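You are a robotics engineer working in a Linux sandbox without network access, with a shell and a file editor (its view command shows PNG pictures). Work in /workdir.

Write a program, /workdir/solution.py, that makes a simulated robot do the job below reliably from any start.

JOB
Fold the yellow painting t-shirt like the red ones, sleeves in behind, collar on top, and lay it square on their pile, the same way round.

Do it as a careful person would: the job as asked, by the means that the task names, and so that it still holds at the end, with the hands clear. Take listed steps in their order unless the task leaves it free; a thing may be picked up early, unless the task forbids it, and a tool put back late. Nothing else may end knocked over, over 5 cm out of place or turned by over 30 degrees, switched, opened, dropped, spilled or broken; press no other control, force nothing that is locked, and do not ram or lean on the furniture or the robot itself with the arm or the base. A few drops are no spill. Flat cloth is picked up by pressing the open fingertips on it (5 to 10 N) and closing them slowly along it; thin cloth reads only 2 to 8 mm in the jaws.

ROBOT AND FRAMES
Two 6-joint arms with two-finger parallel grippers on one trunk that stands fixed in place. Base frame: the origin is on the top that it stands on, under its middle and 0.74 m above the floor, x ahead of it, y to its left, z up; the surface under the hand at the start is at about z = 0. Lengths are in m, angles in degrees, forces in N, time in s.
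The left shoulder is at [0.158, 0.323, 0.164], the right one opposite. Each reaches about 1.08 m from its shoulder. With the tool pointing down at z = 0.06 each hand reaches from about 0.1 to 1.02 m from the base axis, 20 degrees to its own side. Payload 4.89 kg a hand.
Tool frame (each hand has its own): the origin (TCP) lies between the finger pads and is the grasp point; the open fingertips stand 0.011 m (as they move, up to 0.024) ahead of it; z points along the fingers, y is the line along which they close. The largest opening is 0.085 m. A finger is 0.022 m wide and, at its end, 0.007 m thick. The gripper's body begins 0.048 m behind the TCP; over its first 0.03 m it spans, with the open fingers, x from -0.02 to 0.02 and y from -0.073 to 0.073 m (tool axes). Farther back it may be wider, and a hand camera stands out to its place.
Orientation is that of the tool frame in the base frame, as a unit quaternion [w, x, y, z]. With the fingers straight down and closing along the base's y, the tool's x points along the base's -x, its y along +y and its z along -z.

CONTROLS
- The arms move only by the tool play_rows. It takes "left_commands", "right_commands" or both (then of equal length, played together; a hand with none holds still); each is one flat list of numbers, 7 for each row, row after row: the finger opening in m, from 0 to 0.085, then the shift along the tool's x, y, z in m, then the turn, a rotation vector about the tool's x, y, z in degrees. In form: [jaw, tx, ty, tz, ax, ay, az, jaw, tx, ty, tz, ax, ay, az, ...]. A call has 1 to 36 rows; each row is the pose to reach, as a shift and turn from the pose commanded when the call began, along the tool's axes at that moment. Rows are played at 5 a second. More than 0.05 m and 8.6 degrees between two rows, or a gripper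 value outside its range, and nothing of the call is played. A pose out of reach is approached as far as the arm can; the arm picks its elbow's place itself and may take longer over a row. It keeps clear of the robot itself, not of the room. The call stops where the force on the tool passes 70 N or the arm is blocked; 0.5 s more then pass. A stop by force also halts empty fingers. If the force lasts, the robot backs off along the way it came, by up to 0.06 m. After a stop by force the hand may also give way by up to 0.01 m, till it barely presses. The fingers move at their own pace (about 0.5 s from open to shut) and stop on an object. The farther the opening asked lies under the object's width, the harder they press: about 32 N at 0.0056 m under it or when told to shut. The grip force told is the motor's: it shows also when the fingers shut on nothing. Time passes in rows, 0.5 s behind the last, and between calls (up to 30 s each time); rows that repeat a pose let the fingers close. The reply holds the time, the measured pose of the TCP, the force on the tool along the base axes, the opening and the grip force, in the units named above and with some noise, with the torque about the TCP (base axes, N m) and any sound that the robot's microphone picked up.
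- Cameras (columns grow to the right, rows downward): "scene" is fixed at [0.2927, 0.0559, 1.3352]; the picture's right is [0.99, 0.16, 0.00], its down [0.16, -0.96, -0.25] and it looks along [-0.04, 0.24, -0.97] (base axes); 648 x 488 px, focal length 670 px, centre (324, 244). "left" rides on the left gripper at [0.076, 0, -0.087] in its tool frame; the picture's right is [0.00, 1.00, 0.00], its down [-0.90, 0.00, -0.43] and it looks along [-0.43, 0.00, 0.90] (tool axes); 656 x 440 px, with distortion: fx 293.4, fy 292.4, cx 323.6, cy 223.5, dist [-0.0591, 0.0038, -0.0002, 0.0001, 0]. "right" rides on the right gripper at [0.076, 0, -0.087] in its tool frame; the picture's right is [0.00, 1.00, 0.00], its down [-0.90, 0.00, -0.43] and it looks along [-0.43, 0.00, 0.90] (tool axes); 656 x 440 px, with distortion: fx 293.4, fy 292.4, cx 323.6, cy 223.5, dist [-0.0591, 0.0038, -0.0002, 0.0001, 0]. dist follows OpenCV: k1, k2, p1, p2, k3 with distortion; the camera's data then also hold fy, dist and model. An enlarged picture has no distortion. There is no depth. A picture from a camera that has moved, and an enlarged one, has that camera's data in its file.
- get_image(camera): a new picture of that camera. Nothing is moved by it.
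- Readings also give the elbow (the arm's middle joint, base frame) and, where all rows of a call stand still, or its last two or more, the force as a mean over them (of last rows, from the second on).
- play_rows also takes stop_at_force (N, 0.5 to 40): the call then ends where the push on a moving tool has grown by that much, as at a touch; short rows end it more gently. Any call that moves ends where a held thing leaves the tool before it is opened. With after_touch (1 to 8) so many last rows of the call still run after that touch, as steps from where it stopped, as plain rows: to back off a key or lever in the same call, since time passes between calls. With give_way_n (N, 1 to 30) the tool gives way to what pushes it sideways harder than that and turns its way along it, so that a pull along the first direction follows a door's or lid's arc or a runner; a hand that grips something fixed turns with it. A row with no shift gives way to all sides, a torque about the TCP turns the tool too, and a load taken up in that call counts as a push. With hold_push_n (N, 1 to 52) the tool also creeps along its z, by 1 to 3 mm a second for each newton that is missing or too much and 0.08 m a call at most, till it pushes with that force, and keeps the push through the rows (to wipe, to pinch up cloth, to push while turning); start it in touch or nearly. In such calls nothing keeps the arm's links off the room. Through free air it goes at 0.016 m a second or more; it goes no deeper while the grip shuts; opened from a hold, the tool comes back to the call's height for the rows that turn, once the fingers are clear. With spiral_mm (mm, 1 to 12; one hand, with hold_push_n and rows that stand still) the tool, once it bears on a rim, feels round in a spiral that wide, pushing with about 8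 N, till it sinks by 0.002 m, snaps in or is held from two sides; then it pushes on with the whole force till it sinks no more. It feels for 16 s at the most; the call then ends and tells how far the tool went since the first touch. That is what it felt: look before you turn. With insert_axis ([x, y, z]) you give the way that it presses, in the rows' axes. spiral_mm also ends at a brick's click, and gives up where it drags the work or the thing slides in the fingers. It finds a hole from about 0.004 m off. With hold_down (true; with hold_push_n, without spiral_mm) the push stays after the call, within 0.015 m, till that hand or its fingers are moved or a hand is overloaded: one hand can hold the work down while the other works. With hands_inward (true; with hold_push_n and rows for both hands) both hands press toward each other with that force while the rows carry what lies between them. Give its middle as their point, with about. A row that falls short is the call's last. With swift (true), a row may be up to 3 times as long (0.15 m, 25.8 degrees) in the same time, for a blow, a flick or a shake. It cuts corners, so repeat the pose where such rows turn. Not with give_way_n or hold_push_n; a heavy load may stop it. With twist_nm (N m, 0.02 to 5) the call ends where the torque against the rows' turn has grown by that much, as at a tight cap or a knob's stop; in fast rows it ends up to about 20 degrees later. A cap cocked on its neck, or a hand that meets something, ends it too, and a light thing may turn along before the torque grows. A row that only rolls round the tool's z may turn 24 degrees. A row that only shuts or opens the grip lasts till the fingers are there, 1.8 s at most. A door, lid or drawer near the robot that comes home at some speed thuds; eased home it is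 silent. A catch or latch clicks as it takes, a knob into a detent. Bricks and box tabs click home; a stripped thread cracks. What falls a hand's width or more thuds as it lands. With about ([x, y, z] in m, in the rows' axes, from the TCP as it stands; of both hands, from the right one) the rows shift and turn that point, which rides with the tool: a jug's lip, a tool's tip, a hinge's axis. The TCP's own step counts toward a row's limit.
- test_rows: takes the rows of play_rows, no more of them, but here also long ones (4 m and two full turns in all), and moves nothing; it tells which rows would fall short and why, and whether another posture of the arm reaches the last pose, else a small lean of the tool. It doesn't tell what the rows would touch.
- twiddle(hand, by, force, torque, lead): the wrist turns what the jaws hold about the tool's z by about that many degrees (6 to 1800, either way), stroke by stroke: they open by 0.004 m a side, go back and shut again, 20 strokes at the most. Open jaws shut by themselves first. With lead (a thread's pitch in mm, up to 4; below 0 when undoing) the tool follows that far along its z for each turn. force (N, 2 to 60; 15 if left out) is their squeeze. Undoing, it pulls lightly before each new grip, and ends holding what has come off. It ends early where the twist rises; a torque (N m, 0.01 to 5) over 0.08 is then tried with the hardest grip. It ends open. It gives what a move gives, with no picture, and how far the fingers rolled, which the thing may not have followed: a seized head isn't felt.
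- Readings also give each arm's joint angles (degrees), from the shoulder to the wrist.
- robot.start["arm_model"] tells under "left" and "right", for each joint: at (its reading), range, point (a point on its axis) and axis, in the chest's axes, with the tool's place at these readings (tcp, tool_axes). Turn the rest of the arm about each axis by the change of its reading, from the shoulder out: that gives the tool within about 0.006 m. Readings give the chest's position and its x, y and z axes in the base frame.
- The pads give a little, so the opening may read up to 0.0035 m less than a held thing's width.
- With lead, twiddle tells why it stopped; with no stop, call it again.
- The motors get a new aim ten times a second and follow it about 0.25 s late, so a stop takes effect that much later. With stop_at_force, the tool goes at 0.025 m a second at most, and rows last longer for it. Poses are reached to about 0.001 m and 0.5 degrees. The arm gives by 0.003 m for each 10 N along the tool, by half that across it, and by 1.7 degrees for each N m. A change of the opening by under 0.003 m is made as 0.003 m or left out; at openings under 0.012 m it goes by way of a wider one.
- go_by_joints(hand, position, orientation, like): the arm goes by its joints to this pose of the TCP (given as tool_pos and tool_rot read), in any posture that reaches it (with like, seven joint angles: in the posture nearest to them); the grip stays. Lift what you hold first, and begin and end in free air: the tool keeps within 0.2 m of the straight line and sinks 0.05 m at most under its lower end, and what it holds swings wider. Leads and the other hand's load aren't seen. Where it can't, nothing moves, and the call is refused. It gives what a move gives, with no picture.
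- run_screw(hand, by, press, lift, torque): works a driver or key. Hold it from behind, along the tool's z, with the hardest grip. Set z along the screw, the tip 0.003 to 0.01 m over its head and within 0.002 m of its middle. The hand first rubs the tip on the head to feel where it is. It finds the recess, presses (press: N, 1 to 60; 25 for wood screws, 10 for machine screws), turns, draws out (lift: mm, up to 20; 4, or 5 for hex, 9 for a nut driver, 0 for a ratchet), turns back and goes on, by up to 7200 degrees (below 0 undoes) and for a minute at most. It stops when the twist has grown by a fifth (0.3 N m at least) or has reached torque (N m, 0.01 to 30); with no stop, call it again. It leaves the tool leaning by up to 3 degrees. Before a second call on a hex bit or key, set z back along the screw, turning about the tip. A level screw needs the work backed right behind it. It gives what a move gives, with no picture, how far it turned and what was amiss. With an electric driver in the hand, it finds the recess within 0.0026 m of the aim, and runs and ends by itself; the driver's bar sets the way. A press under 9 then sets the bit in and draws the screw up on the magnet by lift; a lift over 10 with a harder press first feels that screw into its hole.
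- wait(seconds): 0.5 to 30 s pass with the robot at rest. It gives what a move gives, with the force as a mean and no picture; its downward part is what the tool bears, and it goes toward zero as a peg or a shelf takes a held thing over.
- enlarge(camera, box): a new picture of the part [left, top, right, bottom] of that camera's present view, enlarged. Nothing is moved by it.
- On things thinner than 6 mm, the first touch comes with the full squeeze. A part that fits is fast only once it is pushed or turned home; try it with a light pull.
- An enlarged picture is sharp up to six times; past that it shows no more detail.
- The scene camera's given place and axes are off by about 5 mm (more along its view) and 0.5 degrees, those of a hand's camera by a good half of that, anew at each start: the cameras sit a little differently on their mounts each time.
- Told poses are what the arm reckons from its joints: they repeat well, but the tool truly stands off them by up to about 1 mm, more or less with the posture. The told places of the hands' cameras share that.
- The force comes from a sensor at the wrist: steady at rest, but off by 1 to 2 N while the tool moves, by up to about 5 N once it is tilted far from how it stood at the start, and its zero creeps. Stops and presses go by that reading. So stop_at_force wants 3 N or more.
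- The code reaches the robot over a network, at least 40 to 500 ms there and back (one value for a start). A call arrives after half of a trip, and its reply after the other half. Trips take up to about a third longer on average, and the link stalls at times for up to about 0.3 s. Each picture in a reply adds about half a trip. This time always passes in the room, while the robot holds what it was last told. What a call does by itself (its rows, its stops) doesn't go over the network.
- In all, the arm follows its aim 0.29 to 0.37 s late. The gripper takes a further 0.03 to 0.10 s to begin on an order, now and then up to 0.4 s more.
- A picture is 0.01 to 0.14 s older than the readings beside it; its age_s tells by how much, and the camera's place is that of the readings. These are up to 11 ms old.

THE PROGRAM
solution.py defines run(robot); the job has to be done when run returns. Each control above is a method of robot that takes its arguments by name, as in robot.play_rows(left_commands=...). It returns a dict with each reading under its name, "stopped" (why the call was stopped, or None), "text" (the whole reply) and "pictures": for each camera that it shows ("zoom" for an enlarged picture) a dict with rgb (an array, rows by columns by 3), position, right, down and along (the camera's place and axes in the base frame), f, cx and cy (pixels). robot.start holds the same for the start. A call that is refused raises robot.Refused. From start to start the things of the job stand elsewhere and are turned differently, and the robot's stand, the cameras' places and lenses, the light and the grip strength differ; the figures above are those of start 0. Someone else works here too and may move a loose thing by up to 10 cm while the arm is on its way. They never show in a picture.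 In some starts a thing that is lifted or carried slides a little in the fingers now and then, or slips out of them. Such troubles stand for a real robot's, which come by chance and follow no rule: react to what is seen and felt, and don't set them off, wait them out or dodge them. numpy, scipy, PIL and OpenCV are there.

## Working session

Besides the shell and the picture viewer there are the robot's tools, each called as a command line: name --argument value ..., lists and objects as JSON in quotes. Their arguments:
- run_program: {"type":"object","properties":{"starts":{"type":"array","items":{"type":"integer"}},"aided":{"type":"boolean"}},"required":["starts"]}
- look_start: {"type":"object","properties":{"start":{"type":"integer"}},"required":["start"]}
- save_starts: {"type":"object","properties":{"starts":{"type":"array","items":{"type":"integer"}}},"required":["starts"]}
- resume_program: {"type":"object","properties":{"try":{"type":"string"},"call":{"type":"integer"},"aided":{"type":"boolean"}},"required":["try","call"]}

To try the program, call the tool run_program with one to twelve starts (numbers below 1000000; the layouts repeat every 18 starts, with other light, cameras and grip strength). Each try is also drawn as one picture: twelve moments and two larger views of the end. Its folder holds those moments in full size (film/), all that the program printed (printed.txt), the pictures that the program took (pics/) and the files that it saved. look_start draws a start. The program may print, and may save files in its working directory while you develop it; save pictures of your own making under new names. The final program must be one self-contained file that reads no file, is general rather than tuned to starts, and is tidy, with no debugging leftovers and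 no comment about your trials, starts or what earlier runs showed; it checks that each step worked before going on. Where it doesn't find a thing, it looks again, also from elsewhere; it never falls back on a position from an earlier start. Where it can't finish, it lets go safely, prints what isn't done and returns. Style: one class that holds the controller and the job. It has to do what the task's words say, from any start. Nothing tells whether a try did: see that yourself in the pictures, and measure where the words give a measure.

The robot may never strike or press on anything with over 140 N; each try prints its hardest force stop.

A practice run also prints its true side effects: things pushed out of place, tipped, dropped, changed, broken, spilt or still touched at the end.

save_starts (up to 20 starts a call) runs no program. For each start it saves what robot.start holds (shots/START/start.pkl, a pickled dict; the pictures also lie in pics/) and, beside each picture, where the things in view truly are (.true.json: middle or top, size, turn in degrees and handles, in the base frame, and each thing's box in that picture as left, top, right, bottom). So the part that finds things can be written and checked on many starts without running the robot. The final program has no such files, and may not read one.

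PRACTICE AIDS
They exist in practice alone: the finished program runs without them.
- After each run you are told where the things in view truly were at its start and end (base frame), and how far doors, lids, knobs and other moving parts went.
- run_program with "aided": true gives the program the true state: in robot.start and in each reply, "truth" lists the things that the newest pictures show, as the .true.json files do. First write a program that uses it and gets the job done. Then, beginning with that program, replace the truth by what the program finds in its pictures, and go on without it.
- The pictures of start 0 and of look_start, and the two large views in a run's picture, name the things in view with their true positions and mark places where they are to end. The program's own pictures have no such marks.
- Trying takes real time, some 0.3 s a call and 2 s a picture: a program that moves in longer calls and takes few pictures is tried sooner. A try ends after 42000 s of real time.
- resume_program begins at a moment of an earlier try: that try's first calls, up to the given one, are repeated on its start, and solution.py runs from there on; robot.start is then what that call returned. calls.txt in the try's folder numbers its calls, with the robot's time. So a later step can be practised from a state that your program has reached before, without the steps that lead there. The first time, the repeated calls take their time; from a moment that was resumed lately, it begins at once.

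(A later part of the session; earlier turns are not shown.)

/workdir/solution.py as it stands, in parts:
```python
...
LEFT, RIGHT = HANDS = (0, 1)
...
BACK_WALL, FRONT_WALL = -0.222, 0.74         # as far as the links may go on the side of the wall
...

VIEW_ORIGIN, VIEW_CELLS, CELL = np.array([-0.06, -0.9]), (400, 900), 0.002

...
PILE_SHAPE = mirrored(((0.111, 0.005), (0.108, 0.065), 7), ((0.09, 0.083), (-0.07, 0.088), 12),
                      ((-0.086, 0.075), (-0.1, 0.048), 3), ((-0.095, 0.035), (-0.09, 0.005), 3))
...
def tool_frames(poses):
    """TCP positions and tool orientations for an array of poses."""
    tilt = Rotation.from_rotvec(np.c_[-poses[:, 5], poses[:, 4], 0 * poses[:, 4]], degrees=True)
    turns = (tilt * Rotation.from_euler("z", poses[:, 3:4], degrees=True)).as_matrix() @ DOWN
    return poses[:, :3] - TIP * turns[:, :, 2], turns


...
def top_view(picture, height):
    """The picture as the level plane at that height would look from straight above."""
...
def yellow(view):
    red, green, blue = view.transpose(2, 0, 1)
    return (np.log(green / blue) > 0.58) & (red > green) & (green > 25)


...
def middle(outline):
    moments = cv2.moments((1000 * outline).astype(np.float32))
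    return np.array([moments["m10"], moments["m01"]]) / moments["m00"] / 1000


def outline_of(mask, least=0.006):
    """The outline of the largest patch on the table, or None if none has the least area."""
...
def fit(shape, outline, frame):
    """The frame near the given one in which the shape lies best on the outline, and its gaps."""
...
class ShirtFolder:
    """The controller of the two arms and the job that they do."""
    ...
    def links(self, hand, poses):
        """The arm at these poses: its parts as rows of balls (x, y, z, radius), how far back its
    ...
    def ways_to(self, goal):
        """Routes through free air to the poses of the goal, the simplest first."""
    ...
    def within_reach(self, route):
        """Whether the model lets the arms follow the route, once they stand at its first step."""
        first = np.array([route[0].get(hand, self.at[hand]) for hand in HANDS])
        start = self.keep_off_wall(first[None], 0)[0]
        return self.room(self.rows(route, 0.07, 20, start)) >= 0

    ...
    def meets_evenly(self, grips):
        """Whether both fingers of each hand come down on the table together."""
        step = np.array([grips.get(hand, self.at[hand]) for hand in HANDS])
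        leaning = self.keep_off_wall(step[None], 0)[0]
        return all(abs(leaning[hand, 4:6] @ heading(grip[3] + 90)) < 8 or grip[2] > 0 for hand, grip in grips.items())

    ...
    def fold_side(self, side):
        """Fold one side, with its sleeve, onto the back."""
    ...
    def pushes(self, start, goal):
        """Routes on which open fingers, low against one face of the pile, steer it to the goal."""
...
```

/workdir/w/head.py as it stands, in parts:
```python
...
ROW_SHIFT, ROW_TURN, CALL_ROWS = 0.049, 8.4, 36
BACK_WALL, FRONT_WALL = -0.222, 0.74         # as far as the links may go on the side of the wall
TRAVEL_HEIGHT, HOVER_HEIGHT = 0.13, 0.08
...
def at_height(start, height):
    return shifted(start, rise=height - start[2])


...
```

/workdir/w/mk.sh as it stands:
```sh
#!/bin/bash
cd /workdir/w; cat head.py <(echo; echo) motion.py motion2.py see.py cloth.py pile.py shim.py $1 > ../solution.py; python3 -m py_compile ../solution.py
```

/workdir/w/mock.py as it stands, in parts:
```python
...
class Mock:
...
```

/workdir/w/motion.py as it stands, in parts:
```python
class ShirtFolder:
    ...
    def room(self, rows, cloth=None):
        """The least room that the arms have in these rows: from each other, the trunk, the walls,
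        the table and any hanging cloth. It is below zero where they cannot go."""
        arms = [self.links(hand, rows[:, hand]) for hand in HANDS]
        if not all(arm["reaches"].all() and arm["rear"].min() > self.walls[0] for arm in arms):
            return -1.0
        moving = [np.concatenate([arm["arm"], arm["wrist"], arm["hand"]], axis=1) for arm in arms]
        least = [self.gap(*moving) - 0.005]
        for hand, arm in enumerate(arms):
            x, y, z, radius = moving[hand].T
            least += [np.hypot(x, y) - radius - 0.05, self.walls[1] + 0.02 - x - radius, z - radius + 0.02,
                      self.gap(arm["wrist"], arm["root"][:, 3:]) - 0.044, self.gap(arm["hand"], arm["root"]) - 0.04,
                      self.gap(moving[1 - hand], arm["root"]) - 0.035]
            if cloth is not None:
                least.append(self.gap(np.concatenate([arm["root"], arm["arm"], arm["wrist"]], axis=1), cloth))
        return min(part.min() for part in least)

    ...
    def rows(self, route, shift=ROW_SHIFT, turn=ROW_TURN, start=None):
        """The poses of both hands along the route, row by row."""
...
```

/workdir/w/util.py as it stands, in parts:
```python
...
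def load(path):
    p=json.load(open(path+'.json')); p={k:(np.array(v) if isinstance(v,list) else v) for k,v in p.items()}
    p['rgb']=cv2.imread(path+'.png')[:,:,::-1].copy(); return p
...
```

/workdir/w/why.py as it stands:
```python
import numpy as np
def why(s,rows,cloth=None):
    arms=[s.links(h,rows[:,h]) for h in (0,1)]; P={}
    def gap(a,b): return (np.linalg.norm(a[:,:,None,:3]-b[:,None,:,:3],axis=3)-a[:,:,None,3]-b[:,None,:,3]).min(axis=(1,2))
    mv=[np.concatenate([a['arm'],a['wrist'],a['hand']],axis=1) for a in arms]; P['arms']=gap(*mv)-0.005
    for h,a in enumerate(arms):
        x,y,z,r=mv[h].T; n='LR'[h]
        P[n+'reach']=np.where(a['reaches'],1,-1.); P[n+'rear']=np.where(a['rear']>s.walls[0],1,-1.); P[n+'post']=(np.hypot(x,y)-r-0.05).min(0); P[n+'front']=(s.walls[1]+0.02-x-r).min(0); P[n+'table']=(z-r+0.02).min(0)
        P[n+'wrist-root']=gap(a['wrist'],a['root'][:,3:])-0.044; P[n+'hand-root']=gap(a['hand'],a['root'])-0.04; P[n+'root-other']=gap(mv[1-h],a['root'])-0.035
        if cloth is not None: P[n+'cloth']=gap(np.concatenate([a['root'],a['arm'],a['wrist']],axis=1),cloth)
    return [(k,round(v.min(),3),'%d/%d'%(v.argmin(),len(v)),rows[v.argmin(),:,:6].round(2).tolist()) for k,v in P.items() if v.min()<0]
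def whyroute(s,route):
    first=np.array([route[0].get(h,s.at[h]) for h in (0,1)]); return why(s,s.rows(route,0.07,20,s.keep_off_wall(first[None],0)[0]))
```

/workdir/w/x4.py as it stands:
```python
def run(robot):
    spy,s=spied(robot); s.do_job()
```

```bash
cd /workdir/w && cat util.py tv.py; for s in 0 1 5 14; do echo == $s; grep -n -m1 -A14 ">> fold_side" ../runs/022_start$s/log.txt | cut -c1-220; done; ls ../runs/022_start0/pics | head -40
```

```text
import json,cv2,numpy as np,pickle
def load(path):
    p=json.load(open(path+'.json')); p={k:(np.array(v) if isinstance(v,list) else v) for k,v in p.items()}
    p['rgb']=cv2.imread(path+'.png')[:,:,::-1].copy(); return p
def start(i): return pickle.load(open(f'/workdir/shots/{i}/start.pkl','rb'))
def truth(i):
    out={}
    for c in ('scene','left','right'):
        for t in json.load(open(f'/workdir/shots/{i}/pics/000_{c}.true.json'))['things'] or []:
            if 'paint' in t['name']: out['shirt']=t
            if 'red t' in t['name']: out['top' if t['centre'][2]>0.02 else 'low']=t
    return out
# tv.py cols z pics... : top views with outline, tips and hem
import sys,runpy; from util import *
G=runpy.run_path('/workdir/solution.py'); globals().update({k:v for k,v in G.items() if k[0]!='_'})
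cols=int(sys.argv[1]); z=float(sys.argv[2]); R=int(sys.argv[3]); ims=[]
for f in sys.argv[4:]:
    v=top_view(load(f[:-4]),z); o=outline_of(yellow(v)); im=np.clip(v,0,255).astype(np.uint8)[:,:,::-1].copy()
    px=lambda p:tuple(int(round(a)) for a in ((p-VIEW_ORIGIN)/CELL)[::-1])
    c=np.array([0.35,0])
    if o is not None:
        c=(o.min(0)+o.max(0))/2
        for k,t in enumerate(tips_of(o)[:3]): cv2.circle(im,px(t),3,[(0,0,255),(0,255,0),(255,0,0)][k],1)
        h=far_hem(o)
        if h is not None: cv2.line(im,px(h[0]),px(h[1]),(255,255,255),1)
    im=cv2.getRectSubPix(im,(2*R,2*R),px(c))[::-1,::-1].copy(); cv2.putText(im,f.replace('/pics/',' ').split('runs/')[-1].replace('start','')[:-4],(2,10),0,0.35,(255,0,255),1); ims.append(im)
while len(ims)%cols: ims.append(np.zeros_like(ims[0]))
cv2.imwrite('/tmp/m.png',np.vstack([np.hstack(ims[i:i+cols]) for i in range(0,len(ims),cols)]))
== 0
82:[116.1|1568| 62] >> fold_side by the hem
83-[117.6|1569| 64] rows 2 l[0.357 0.03  0.483] F[-0.8, -0.4, -1.0] w0.0853  
84-[117.6|1570| 65] get_image left
85-[117.6|1570| 65] << shirt_frame [0.091 0.003 2.542]
86-[117.6|1570| 65] !! fold_side the arms find no way to fold a side in
87-[117.6|1570| 65] >> put_down by the hem
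88-[119.8|1571| 66] rows 6 l[0.357 0.03  0.483] F[-0.9, -0.2, -0.8] w0.0853 r[ 0.42  -0.42   0.224] F[-0.7, 0.8, -0.6] w0.0403  
89-[119.8|1571| 66] >> open_out heaped
90-[121.7|1572| 68] rows 5 l[0.356 0.028 0.304] F[-0.7, -0.2, -0.2] w0.0853  
91-[121.7|1573| 69] get_image left
92-[121.7|1573| 69] >> trail heaped
93-[125.3|1576| 71] rows 12 l[ 0.132 -0.132  0.104] F[-0.4, 0.6, 0.5] w0.0403 r[ 0.3   -0.82   0.384] F[-0.2, 0.5, -0.5] w0.0403  
94-[125.3|1577| 72] get_image left
95-[125.3|1577| 72] << still_there True
96-[126.5|1578| 73] rows 1 l[ 0.132 -0.132  0.064] F[-0.3, 0.1, -0.2] w0.0403  
== 1
86:[129.4|1725| 66] >> fold_side by the hem
87-[131.4|1726| 68] rows 3 l[0.345 0.034 0.483] F[-0.2, -0.6, -0.3] w0.0852  
88-[131.4|1727| 69] get_image left
89-[131.4|1727| 69] << shirt_frame [0.081 0.026 4.509]
90-[131.4|1727| 69] !! fold_side the arms find no way to fold a side in
91-[131.4|1727| 69] >> put_down by the hem
92-[133.8|1728| 70] rows 6 l[0.345 0.033 0.483] F[-0.2, -0.5, -0.5] w0.0852 r[ 0.42  -0.42   0.224] F[0.1, 0.4, 0.3] w0.0401  
93-[133.8|1728| 70] >> open_out heaped
94-[135.9|1730| 72] rows 5 l[0.346 0.034 0.304] F[-0.6, 0.0, 0.3] w0.0852  
95-[135.9|1731| 73] get_image left
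96-[135.9|1731| 73] >> trail heaped
97-[139.3|1734| 75] rows 9 l[ 0.127 -0.123  0.102] F[-0.9, -0.2, 0.1] w0.0396  
98-[139.3|1734| 76] get_image left
99-[139.3|1734| 76] << still_there True
100-[140.6|1735| 77] rows 1 l[ 0.127 -0.123  0.063] F[-0.4, -0.5, 0.0] w0.0396  
== 5
92:[133.5|1801| 72] >> fold_side by the hem
93-[135.6|1803| 74] rows 2 l[ 0.365 -0.008  0.483] F[1.1, 0.1, -0.6] w0.0847  
94-[135.6|1803| 75] get_image left
95-[135.6|1803| 75] << shirt_frame [0.096 0.006 2.102]
96-[135.6|1804| 76] test right hand would fall short: row 4 (row 4: the arm would meet the other arm; short by 0.014 m and 3.0 degrees; another posture of 
97-[135.6|1804| 77] test right hand would fall short: row 7 (row 7: the arm would meet the other arm; short by 0.006 m and 1.0 degrees; another posture of 
98-[135.6|1805| 78] test right hand would fall short: row 4 (row 4: the arm would meet the other arm; short by 0.014 m and 2.0 degrees; another posture of 
99-[135.6|1805| 79] test right hand would fall short: row 7 (row 7: the arm would meet the other arm; short by 0.006 m and 1.0 degrees; another posture of 
100-[135.6|1805| 79] !! fold_side the arms find no way to fold a side in
101-[135.6|1805| 79] >> put_down by the hem
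102-[139.4|1807| 80] rows 6 l[ 0.365 -0.008  0.483] F[1.1, -0.2, -0.8] w0.0847 r[ 0.42  -0.42   0.223] F[0.0, 0.2, -0.4] w0.0399  
103-[139.4|1807| 80] >> open_out heaped
104-[141.6|1808| 82] rows 5 l[ 0.366 -0.008  0.304] F[0.6, 0.2, -0.2] w0.0847  
105-[141.6|1809| 83] get_image left
106-[141.6|1809| 83] >> trail heaped
== 14
82:[118.6|1659| 62] >> fold_side by the hem
83-[120.3|1660| 64] rows 2 l[0.36  0.017 0.482] F[0.5, -0.1, -0.1] w0.0853  
84-[120.3|1661| 65] get_image left
85-[120.3|1661| 65] << shirt_frame [ 0.094  0.011 -0.418]
86-[120.3|1662| 65] !! fold_side the arms find no way to fold a side in
87-[120.3|1662| 65] >> put_down by the hem
88-[122.9|1663| 66] rows 6 l[0.36  0.017 0.482] F[0.6, -0.2, -0.1] w0.0853 r[ 0.42  -0.42   0.224] F[0.1, 0.5, -0.8] w0.0396  
89-[122.9|1663| 66] >> open_out heaped
90-[124.9|1665| 68] rows 5 l[0.36  0.017 0.305] F[0.3, -0.2, 0.4] w0.0853  
91-[124.9|1665| 69] get_image left
92-[124.9|1666| 69] >> trail heaped
93-[128.6|1668| 71] rows 12 l[ 0.13  -0.139  0.104] F[-0.6, 0.2, 0.0] w0.0396 r[ 0.3   -0.82   0.384] F[-0.4, 0.6, -0.6] w0.0396  
94-[128.6|1669| 72] get_image left
95-[128.6|1669| 72] << still_there True
96-[129.8|1670| 73] rows 1 l[ 0.13  -0.139  0.064] F[0.2, 0.4, -0.1] w0.0396  
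000_left.json
000_left.png
000_right.json
000_right.png
000_scene.json
000_scene.png
001_scene.json
001_scene.png
004_left.json
004_left.png
008_left.json
008_left.png
011_left.json
011_left.png
023_left.json
023_left.png
026_left.json
026_left.png
044_left.json
044_left.png
048_left.json
048_left.png
062_left.json
062_left.png
066_left.json
066_left.png
079_left.json
079_left.png
082_left.json
082_left.png
086_left.json
086_left.png
090_left.json
090_left.png
101_left.json
101_left.png
105_left.json
105_left.png
121_left.json
121_left.png
```

```bash
cd /workdir/w && grep -n "get_image" ../runs/022_start0/calls.txt | head -20 | cut -c1-80; ls ../runs/022_start0/pics/*.png | xargs -n1 basename | tr '\n' ' '; echo; for s in 1 5 14 3 11; do ls ../runs/022_start$s/pics/*.png | xargs -n1 basename | sed 's/.png//' | tr '\n' ' '; echo; done; ls ../runs/022_start3 ../runs/022_start3/film
```

```text
1:1 0.1 s get_image
4:4 3.8 s get_image
7:7 6.5 s get_image
10:10 9.2 s get_image
19:19 31.4 s get_image
22:22 35.3 s get_image
35:35 58.0 s get_image
38:38 63.7 s get_image
49:49 91.3 s get_image
52:52 95.2 s get_image
62:62 116.2 s get_image
65:65 117.7 s get_image
69:69 121.8 s get_image
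72:72 125.5 s get_image
81:81 151.1 s get_image
84:84 154.9 s get_image
98:98 179.1 s get_image
111:111 184.0 s get_image
121:121 204.4 s get_image
124:124 208.3 s get_image
000_left.png 000_right.png 000_scene.png 001_scene.png 004_left.png 008_left.png 011_left.png 023_left.png 026_left.png 044_left.png 048_left.png 062_left.png 066_left.png 079_left.png 082_left.png 086_left.png 090_left.png 101_left.png 105_left.png 121_left.png 134_left.png 146_left.png 149_left.png 161_left.png 164_left.png 173_left.png 176_left.png 186_left.png 189_left.png 204_left.png 218_left.png 231_left.png 234_left.png 246_left.png 249_left.png 
000_left 000_right 000_scene 001_scene 004_left 008_left 011_left 024_left 027_left 043_left 052_left 066_left 070_left 084_left 087_left 092_left 095_left 106_left 110_left 126_left 140_left 157_left 160_left 170_left 174_left 182_left 185_left 196_left 199_left 214_left 226_left 243_left 246_left 258_left 
000_left 000_right 000_scene 001_scene 004_left 008_left 011_left 022_left 026_left 043_left 055_left 072_left 075_left 090_left 093_left 102_left 105_left 115_left 119_left 133_left 136_left 148_left 152_left 162_left 166_left 180_left 184_left 200_left 203_left 214_left 217_left 227_left 231_left 247_left 250_left 
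000_left 000_right 000_scene 001_scene 004_left 008_left 011_left 022_left 025_left 044_left 048_left 062_left 066_left 079_left 082_left 086_left 090_left 102_left 106_left 122_left 125_left 141_left 145_left 155_left 159_left 163_left 166_left 177_left 180_left 196_left 199_left 209_left 212_left 222_left 226_left 
000_left 000_right 000_scene 001_scene 004_right 008_right 011_right 023_left 026_left 042_left 046_left 063_left 066_left 079_left 082_left 086_left 096_left 099_left 111_left 114_left 124_right 133_right 137_left 142_left 153_right 156_right 165_right 173_right 
000_left 000_right 000_scene 001_scene 004_right 008_right 011_right 023_left 027_left 044_left 047_left 066_left 069_left 083_left 086_left 090_left 102_left 109_left 120_left 123_left 133_right 143_right 146_left 149_left 160_right 163_right 170_right 179_right 
../runs/022_start3:
calls.txt
film
film.png
log.txt
pics
printed.txt
solution.py

../runs/022_start3/film:
00_0s.png
01_11s.png
02_32s.png
03_46s.png
04_65s.png
05_87s.png
06_106s.png
07_133s.png
08_162s.png
09_181s.png
10_215s.png
11_258s.png
```

```bash
cd /workdir/w && R=../runs; python3 tv.py 6 0.006 130 $R/022_start0/pics/066_left.png $R/022_start1/pics/070_left.png $R/022_start5/pics/075_left.png $R/022_start14/pics/066_left.png $R/022_start3/pics/082_left.png $R/022_start11/pics/086_left.png $R/022_start3/pics/096_left.png $R/022_start3/pics/111_left.png $R/022_start3/pics/137_left.png $R/022_start11/pics/102_left.png $R/022_start11/pics/120_left.png $R/022_start11/pics/146_left.png
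```

```text
(no output)
```

View /tmp/m.png

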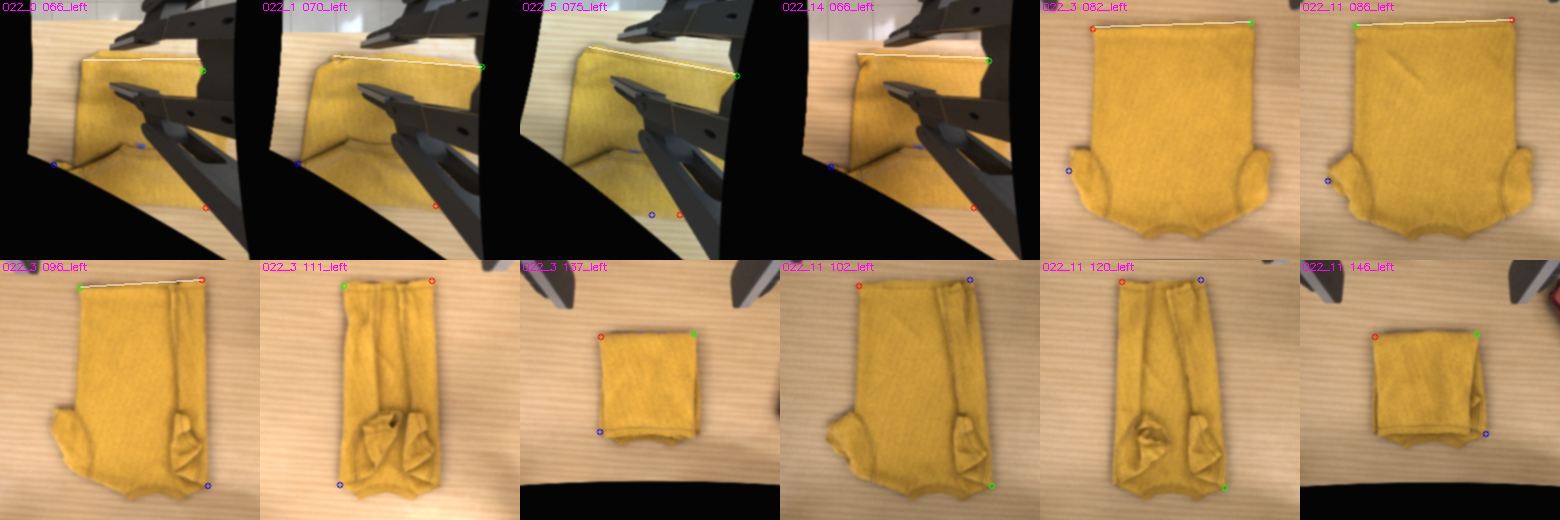

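```bash
cd /workdir/w && R=../runs; python3 tv.py 6 0.006 130 $R/022_start0/pics/082_left.png $R/022_start1/pics/087_left.png $R/022_start5/pics/093_left.png $R/022_start14/pics/082_left.png; cp /tmp/m.png /tmp/a.png;  python3 tv.py 6 0.05 130 $R/022_start3/pics/1{24,33,53,56,65,73}_right.png $R/022_start11/pics/1{33,43,60,63,70,79}_right.png; python3 -c "
import cv2,numpy as np
cv2.imwrite('/tmp/m.png',np.vstack([cv2.imread('/tmp/a.png'),cv2.imread('/tmp/m.png')]))"; tail -32 $R/022_start11/log.txt | cut -c1-230
```

```text
[257.2|2807|124] << pinch True
[262.8|2929|125] rows 23 l[ 0.544 -0.226  0.3  ] F[1.0, 0.6, -0.5] w0.0049 r[ 0.644 -0.356  0.3  ] F[0.4, 0.1, -1.7] w0.0049  
[266.9|3024|126] rows 15 l[ 0.39  -0.345  0.083] F[2.0, 0.8, 2.0] w0.0043 r[ 0.489 -0.474  0.083] F[0.9, 1.0, 1.3] w0.0049  
[269.1|3066|127] rows 6 l[ 0.35  -0.375  0.132] F[0.7, 1.0, 0.4] w0.0295 r[ 0.449 -0.504  0.132] F[-0.1, -0.3, -0.7] w0.0301  
[269.1|3066|127] >> check_stack by the hem
[274.4|3072|129] rows 20 l[0.419 0.42  0.224] F[0.3, 0.2, 0.3] w0.0295 r[ 0.567 -0.355  0.305] F[-0.1, -0.6, 0.2] w0.0848  
[274.4|3073|130] get_image right
[274.4|3073|130]     own [[0.521, -0.285, 0.051], [0.567, -0.354, 0.05], [0.597, -0.391, 0.045], [0.52, -0.325, 0.047]] neck [0.602, -0.292, 0.041] open 0.34 top 0.076
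[274.4|3073|130] >> return_pile by the hem
[276.7|3074|132] rows 2 l[0.419 0.42  0.224] F[0.4, 0.1, 0.2] w0.0295 r[ 0.567 -0.356  0.305] F[-0.3, -0.6, 0.3] w0.0848  
[276.7|3075|133] get_image right
[276.7|3075|133] >> slide by the hem
[280.9|3078|135] rows 7 r[ 0.621 -0.276  0.166] F[-0.3, -0.3, 0.8] w0.0848 stopped in row 7 (right hand): the arm was blocked (hand on something outside); the commanded pose is now the measured one 
[280.9|3078|135] !! slide an arm did not get where it should (stopped in row 7 (right hand): the arm was blocked (hand on something outside); the commanded pose is now the measured one)
[280.9|3078|135] !! return_pile an arm did not get where it should (stopped in row 7 (right hand): the arm was blocked (hand on something outside); the commanded pose is now the measured one)
[280.9|3078|135] >> put_down by the hem
[283.1|3079|136] rows 6 l[0.419 0.42  0.224] F[0.2, 0.1, 0.3] w0.0295 r[ 0.621 -0.276  0.166] F[-0.1, -0.3, 0.8] w0.0848  
[283.1|3079|136] >> return_pile heaped
[285.6|3081|138] rows 6 l[0.42  0.42  0.224] F[0.1, 0.3, 0.1] w0.0295 r[ 0.576 -0.376  0.305] F[-0.2, -0.2, -0.2] w0.0848  
[285.6|3081|139] get_image right
[285.6|3081|139] >> slide heaped
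[288.9|3084|141] rows 7 r[ 0.61  -0.235  0.11 ] F[-0.9, -0.3, 0.9] w0.0848  
[290.3|3084|142] rows 2 r[ 0.605 -0.239  0.022] F[-0.7, -0.3, 0.9] w0.0848  
[296.6|3168|143] rows 26 r[ 0.349 -0.606  0.019] F[0.8, 1.1, 2.5] w0.0851  
[298.2|3180|144] rows 3 r[ 0.384 -0.586  0.11 ] F[-0.8, -0.2, 0.6] w0.0848  
[298.2|3180|144] >> return_pile heaped
[301.0|3182|146] rows 7 r[ 0.301 -0.672  0.304] F[-0.1, -0.4, -0.1] w0.0848  
[301.0|3183|147] get_image right
[301.0|3183|147]     own [[0.283, -0.609, 0.051], [0.309, -0.689, 0.05], [0.328, -0.732, 0.044], [0.271, -0.648, 0.047]] neck [0.36, -0.638, 0.041] open 0.34 top 0.076
[301.0|3183|147]     red1 [0.248, -0.676, 0.031] -159.0
[301.0|3183|147]     red0 [0.25, -0.675, 0.01] -162.0
[304.9|3185|149] rows 10 r[ 0.42  -0.419  0.224] F[0.3, -0.7, -0.3] w0.0848  
```

View /tmp/m.png

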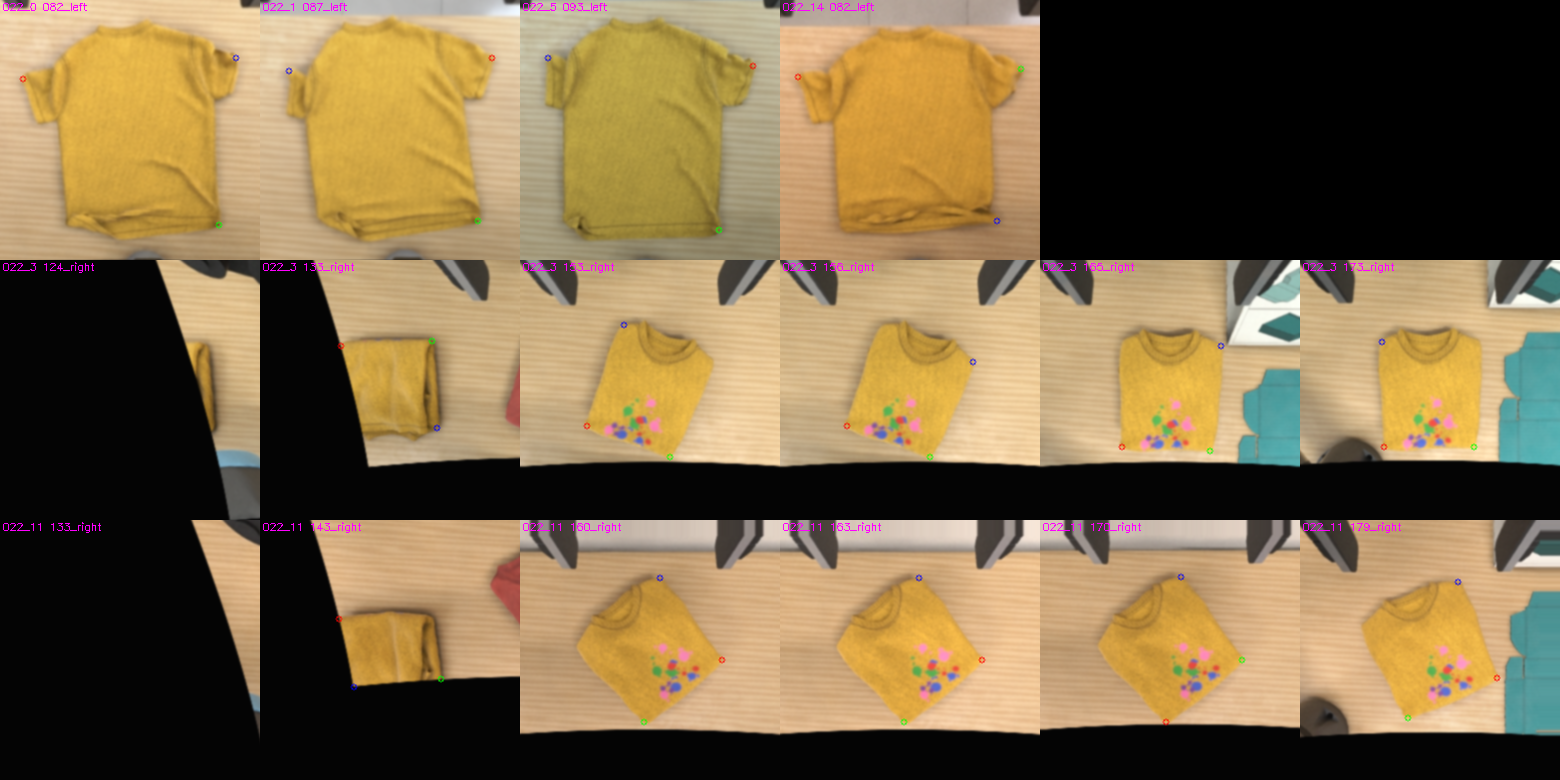

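View /workdir/runs/022_start11/film.png

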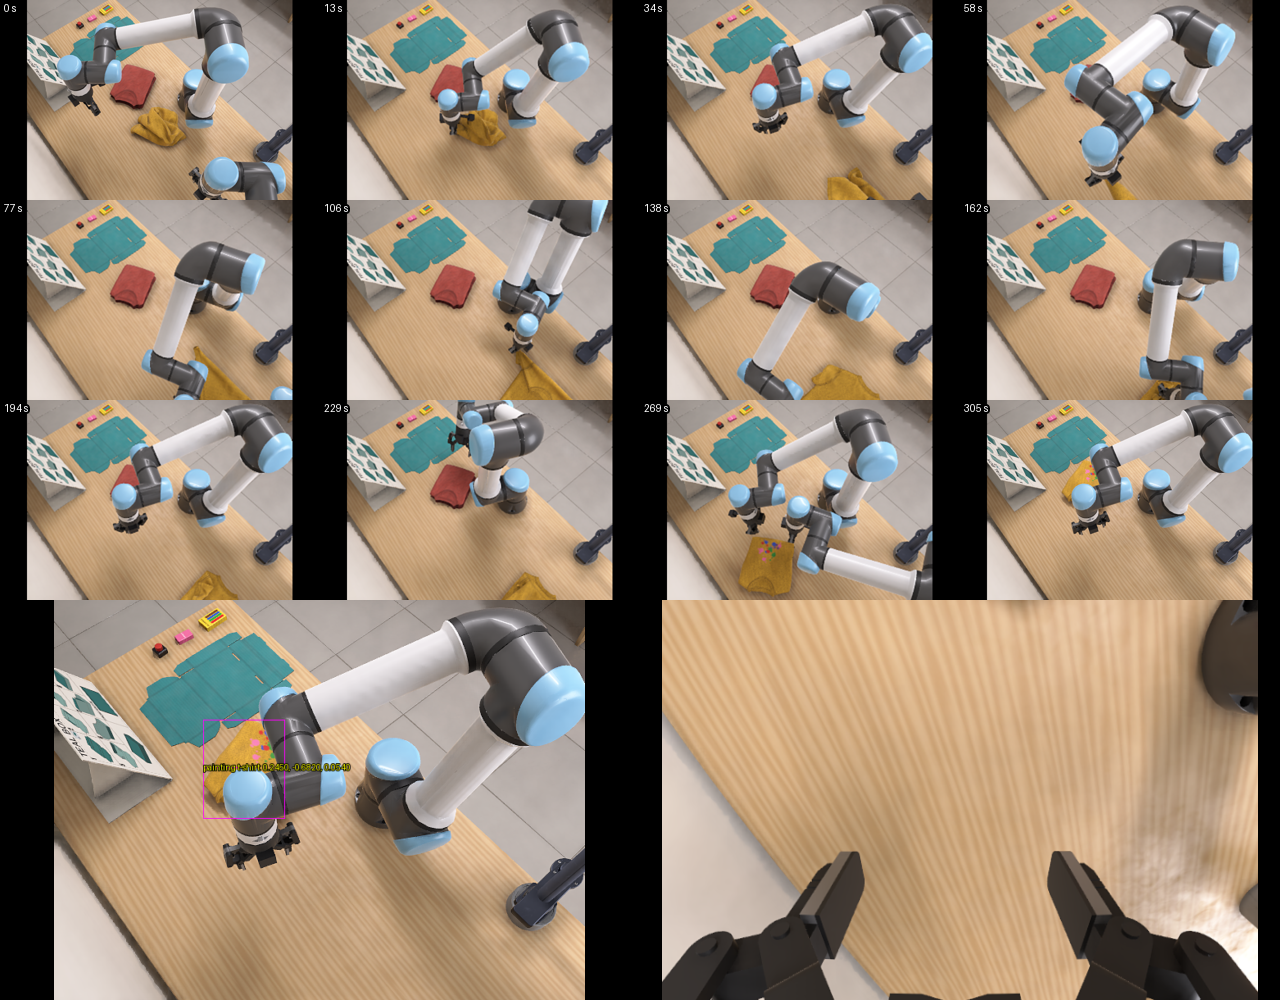

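```bash
cd /workdir/w && R=../runs; cat > tw.py <<'E'
import sys,runpy; from util import *
G=runpy.run_path('/workdir/solution.py'); globals().update({k:v for k,v in G.items() if k[0]!='_'})
G['top_view'].__globals__['VIEW_CELLS']=(500,900)
ims=[]
for f in sys.argv[1:]:
    p=load(f); v=top_view(p,0); im=np.clip(v,0,255).astype(np.uint8)[:,:,::-1].copy()
    for x in (0.6,0.7,0.8): cv2.line(im,(0,int((x+0.06)/CELL)),(900,int((x+0.06)/CELL)),(255,0,0),1)
    im=im[::-1,::-1][:260].copy(); cv2.putText(im,f[-28:]+str(p['position'].round(2)),(2,250),0,0.5,(255,0,255),1); ims.append(im)
if len(ims)%2: ims.append(0*ims[0])
cv2.imwrite('/tmp/m.png',np.vstack([np.hstack(ims[i:i+2]) for i in range(0,len(ims),2)]))
E
python3 tw.py $R/022_start11/pics/160_right $R/022_start11/pics/086_left $R/022_start3/pics/153_right $R/022_start3/pics/082_left ../shots/7/pics/000_left ../shots/7/pics/000_right ../shots/11/pics/000_scene ../shots/3/pics/000_scene
```

```text
(no output)
```

View /tmp/m.png

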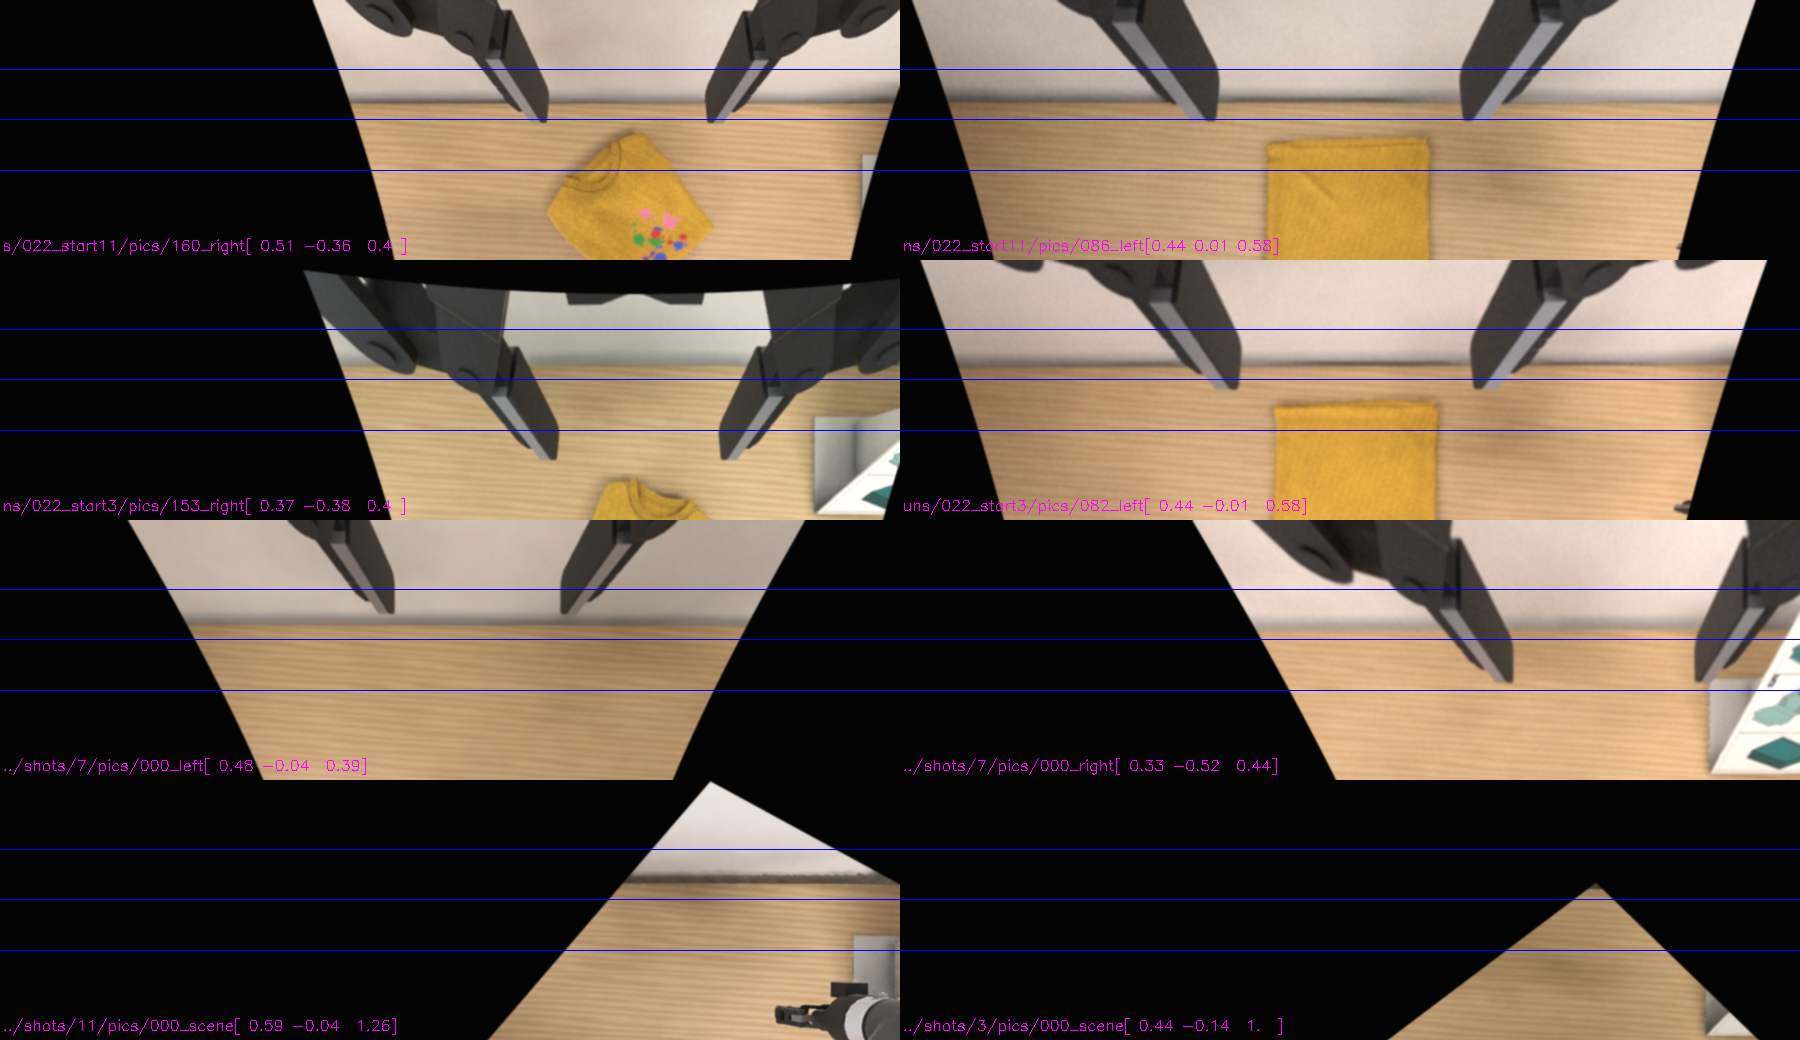

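```bash
cd /workdir/w && grep -E "find_pile|red1" ../runs/022_start11/log.txt | cut -c1-120; cat > d4.py <<'E'
from mock import *; from why import *
G=runpy.run_path('/workdir/solution.py'); globals().update({k:v for k,v in G.items() if k[0]!='_'})
def ol(f,z=0.006): return outline_of(yellow(top_view(load('/workdir/runs/'+f),z)))
s=ShirtFolder(Mock(11,[])); s.facing=-1; s.walls=[-9,FRONT_WALL]
home=np.array([0.25,-0.665,200.])
for f,tcp in (('163',[0.621,-0.276,0.166]),('170',[0.61,-0.235,0.11])):
    o=ol('022_start11/pics/%s_right'%f,0.054); pile=fit(PILE_SHAPE,o,np.array([*middle(o),220]))[0]; print(pile)
    for r in s.pushes(pile,home):
        if s.within_reach(r):
            p=r[0][RIGHT]; print(p, tool_frames(p[None])[0])
            for dyaw in (0,30,60,-30,-60):
                q=p.copy(); q[3]+=dyaw; L=s.links(RIGHT,q[None]); print(dyaw,{k:round((L[k][0,:,0]+L[k][0,:,3]).max(),3) for k in('arm','wrist','hand')},(L['hand'][0,:,0]+L['hand'][0,:,3]).round(3))
            break
for st,f in ((0,'082'),(1,'087'),(5,'093'),(14,'082')):
    o=ol('022_start%d/pics/%s_left'%(st,f)); s=ShirtFolder(Mock(st,[((215,165,50),0.006,o)])); s.walls=[BACK_WALL,9]; s.shirt=middle(o)
    def take(routes,*a):
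        for r in routes:
            print('  ',s.meets_evenly(r[0]),[(h,r[0][h][:4].round(3).tolist()) for h in r[0]],whyroute(s,r))
    s.take=take
    for side in (1,-1): print(st,side); s.fold_side(side)
    if st==1: break
E
python3 d4.py
```

```text
[  0.0|   1|  1]     red1 [0.239, -0.676, 0.031] -152.0
[  4.2|   4|  4] << find_pile [  0.244  -0.672 207.475]
[216.8|2656|107] << find_pile [  0.244  -0.672 208.301]
[241.6|2688|115]     red1 [0.506, -0.358, 0.031] -143.0
[241.6|2688|115] << find_pile [  0.51   -0.355 217.446]
[301.0|3183|147]     red1 [0.248, -0.676, 0.031] -159.0
[  0.519  -0.376 217.957]
[ 0.634 -0.278  0.088 37.957 17.346 13.532  0.085] [[ 0.641 -0.272  0.11 ]]
0 {'arm': np.float64(0.672), 'wrist': np.float64(0.757), 'hand': np.float64(0.756)} [0.756 0.744 0.732 0.72  0.708 0.636 0.672 0.661]
30 {'arm': np.float64(0.672), 'wrist': np.float64(0.757), 'hand': np.float64(0.756)} [0.756 0.744 0.732 0.72  0.708 0.667 0.672 0.661]
60 {'arm': np.float64(0.672), 'wrist': np.float64(0.757), 'hand': np.float64(0.756)} [0.756 0.744 0.732 0.72  0.708 0.704 0.672 0.661]
-30 {'arm': np.float64(0.672), 'wrist': np.float64(0.757), 'hand': np.float64(0.756)} [0.756 0.744 0.732 0.72  0.708 0.62  0.672 0.661]
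-60 {'arm': np.float64(0.672), 'wrist': np.float64(0.757), 'hand': np.float64(0.756)} [0.756 0.744 0.732 0.72  0.708 0.623 0.672 0.661]
[  0.518  -0.376 218.107]
[ 0.633 -0.278  0.088 38.107 17.311 13.577  0.085] [[ 0.64  -0.272  0.11 ]]
0 {'arm': np.float64(0.671), 'wrist': np.float64(0.756), 'hand': np.float64(0.755)} [0.755 0.743 0.731 0.719 0.707 0.635 0.671 0.66 ]
30 {'arm': np.float64(0.671), 'wrist': np.float64(0.756), 'hand': np.float64(0.755)} [0.755 0.743 0.731 0.719 0.707 0.666 0.671 0.66 ]
60 {'arm': np.float64(0.671), 'wrist': np.float64(0.756), 'hand': np.float64(0.755)} [0.755 0.743 0.731 0.719 0.707 0.703 0.671 0.66 ]
-30 {'arm': np.float64(0.671), 'wrist': np.float64(0.756), 'hand': np.float64(0.755)} [0.755 0.743 0.731 0.719 0.707 0.619 0.671 0.66 ]
-60 {'arm': np.float64(0.671), 'wrist': np.float64(0.756), 'hand': np.float64(0.755)} [0.755 0.743 0.731 0.719 0.707 0.622 0.671 0.66 ]
0 1
   True [(0, [0.108, 0.149, 0.0, -177.231]), (1, [0.392, 0.231, 0.0, 182.769])] []
   True [(0, [0.108, 0.149, 0.0, -177.231]), (1, [0.392, 0.231, 0.0, 2.769])] []
   True [(0, [0.108, 0.149, 0.0, 2.769]), (1, [0.392, 0.231, 0.0, 182.769])] [('Lpost', np.float64(-0.036), '11/13', [[0.12, 0.0, 0.02, 2.77, 0.0, 0.0], [0.4, -0.04, 0.02, 182.77, 0.97, -19.98]])]
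   True [(0, [0.108, 0.149, 0.0, 2.769]), (1, [0.392, 0.231, 0.0, 2.769])] [('Lpost', np.float64(-0.036), '11/13', [[0.12, 0.0, 0.02, 2.77, 0.0, 0.0], [0.4, -0.04, 0.02, 2.77, 0.97, -19.98]])]
0 -1
   True [(1, [0.125, -0.148, 0.0, 183.537]), (0, [0.421, -0.177, 0.0, -176.463])] []
   True [(1, [0.125, -0.148, 0.0, 183.537]), (0, [0.421, -0.177, 0.0, 3.537])] []
   True [(1, [0.125, -0.148, 0.0, 3.537]), (0, [0.421, -0.177, 0.0, -176.463])] [('Rpost', np.float64(-0.035), '11/13', [[0.41, 0.06, 0.02, -176.46, -1.23, 19.96], [0.12, 0.01, 0.02, 3.54, 0.0, 0.0]])]
   True [(1, [0.125, -0.148, 0.0, 3.537]), (0, [0.421, -0.177, 0.0, 3.537])] [('Rpost', np.float64(-0.035), '11/13', [[0.41, 0.06, 0.02, 3.54, -1.23, 19.96], [0.12, 0.01, 0.02, 3.54, 0.0, 0.0]])]
1 1
   True [(0, [0.097, 0.163, 0.0, -176.155]), (1, [0.368, 0.229, 0.0, 183.845])] []
   True [(0, [0.097, 0.163, 0.0, -176.155]), (1, [0.368, 0.229, 0.0, 3.845])] []
   True [(0, [0.097, 0.163, 0.0, 3.845]), (1, [0.368, 0.229, 0.0, 183.845])] [('Lpost', np.float64(-0.032), '12/13', [[0.11, 0.04, 0.06, 3.85, 0.0, 0.0], [0.38, 0.02, 0.06, 183.85, 1.34, -19.95]])]
   True [(0, [0.097, 0.163, 0.0, 3.845]), (1, [0.368, 0.229, 0.0, 3.845])] [('Lpost', np.float64(-0.032), '12/13', [[0.11, 0.04, 0.06, 3.85, 0.0, 0.0], [0.38, 0.02, 0.06, 3.85, 1.34, -19.95]])]
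1 -1
   True [(1, [0.129, -0.138, 0.0, 188.838]), (0, [0.422, -0.161, 0.0, -171.162])] [('Rpost', np.float64(-0.004), '12/13', [[0.38, 0.11, 0.06, -171.16, -3.07, 19.76], [0.11, 0.01, 0.06, 188.84, 0.0, 0.0]])]
   True [(1, [0.129, -0.138, 0.0, 188.838]), (0, [0.422, -0.161, 0.0, 8.838])] [('Rpost', np.float64(-0.004), '12/13', [[0.38, 0.11, 0.06, 8.84, -3.07, 19.76], [0.11, 0.01, 0.06, 188.84, 0.0, 0.0]])]
   True [(1, [0.129, -0.138, 0.0, 8.838]), (0, [0.422, -0.161, 0.0, -171.162])] [('Rpost', np.float64(-0.045), '12/13', [[0.38, 0.11, 0.06, -171.16, -3.07, 19.76], [0.11, 0.01, 0.06, 8.84, 0.0, 0.0]])]
   True [(1, [0.129, -0.138, 0.0, 8.838]), (0, [0.422, -0.161, 0.0, 8.838])] [('Rpost', np.float64(-0.045), '12/13', [[0.38, 0.11, 0.06, 8.84, -3.07, 19.76], [0.11, 0.01, 0.06, 8.84, 0.0, 0.0]])]
```

```bash
cd /workdir/w && sed -i 's/BACK_WALL, FRONT_WALL = -0.222, 0.74 /BACK_WALL, FRONT_WALL = -0.222, 0.73 /' head.py && sed -i 's/self.walls\[1\] + 0.02 - x - radius/self.walls[1] - x - radius/' motion.py && sed -i 's/s.walls\[1\]+0.02-x-r/s.walls[1]-x-r/' why.py && ./mk.sh x4.py && cat > d4.py <<'E'
from mock import *; from why import *
G=runpy.run_path('/workdir/solution.py'); globals().update({k:v for k,v in G.items() if k[0]!='_'})
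def ol(f,z=0.006): return outline_of(yellow(top_view(load('/workdir/runs/'+f),z)))
for st,f in ((0,'082'),(1,'087'),(5,'093'),(14,'082')):
    o=ol('022_start%d/pics/%s_left'%(st,f)); s=ShirtFolder(Mock(st,[((215,165,50),0.006,o)])); s.walls=[BACK_WALL,9]; s.shirt=middle(o)
    def take(routes,*a):
        r=next(routes); print(s.at.round(2).tolist())
        hover={h:at_height(p,HOVER_HEIGHT) for h,p in r[0].items()}
        print(' route',whyroute(s,[hover,*r]))
        for w in s.ways_to(hover): print('   ',[(a,float(b),c) for a,b,c,d in why(s,s.rows(w,0.07,20))])
    s.take=take
    for side in (1,-1): print(st,side); s.fold_side(side)
    if st==0: break
E
python3 d4.py; grep -A3 ">> fold_side" ../runs/022_start5/log.txt | head -1; grep "test" ../runs/022_start5/log.txt | head -3
```

```text
0 1
[[0.35, 0.01, 0.46, 0.0, 11.5, 0.0, 0.08], [0.42, -0.42, 0.2, 70.0, 0.0, 0.0, 0.08]]
 route [('arms', np.float64(-0.002), '0/16', [[0.11, 0.15, 0.08, -177.23, 31.25, 0.0], [0.39, 0.23, 0.08, 182.77, 0.0, 0.0]])]
    [('arms', -0.02, '8/11')]
    [('arms', -0.005, '19/21')]
    [('arms', -0.032, '18/21')]
    [('arms', -0.005, '14/16')]
    [('arms', -0.005, '21/23')]
    [('arms', -0.049, '15/23')]
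    [('arms', -0.005, '15/17')]
    [('arms', -0.005, '22/24')]
    [('arms', -0.049, '16/24')]
    [('arms', -0.024, '10/13')]
    [('arms', -0.005, '20/22')]
    [('arms', -0.032, '19/22')]
0 -1
[[0.35, 0.03, 0.46, 0.0, 11.5, 0.0, 0.08], [0.42, -0.42, 0.2, 70.0, 0.0, 0.0, 0.08]]
 route []
    []
    []
    []
    []
    []
    [('arms', -0.0, '21/24')]
    []
    []
    []
    []
    []
    [('arms', -0.0, '19/22')]
[133.5|1801| 72] >> fold_side by the hem
[ 66.1| 888| 35] test right hand would fall short: row 5 (row 5: the arm would meet the robot's body; short by 0.005 m and 1.0 degrees; another posture 
[ 66.1| 888| 36] test right hand would fall short: row 7 (row 7: the arm would meet the robot's body; short by 0.005 m and 1.0 degrees; another posture 
[ 66.1| 889| 37] test right hand would fall short: row 4, 5, 6, 7, 8 (row 4: joint 6 at its end (1 is at the shoulder); short by 0.01 m and 48.0 degrees
```

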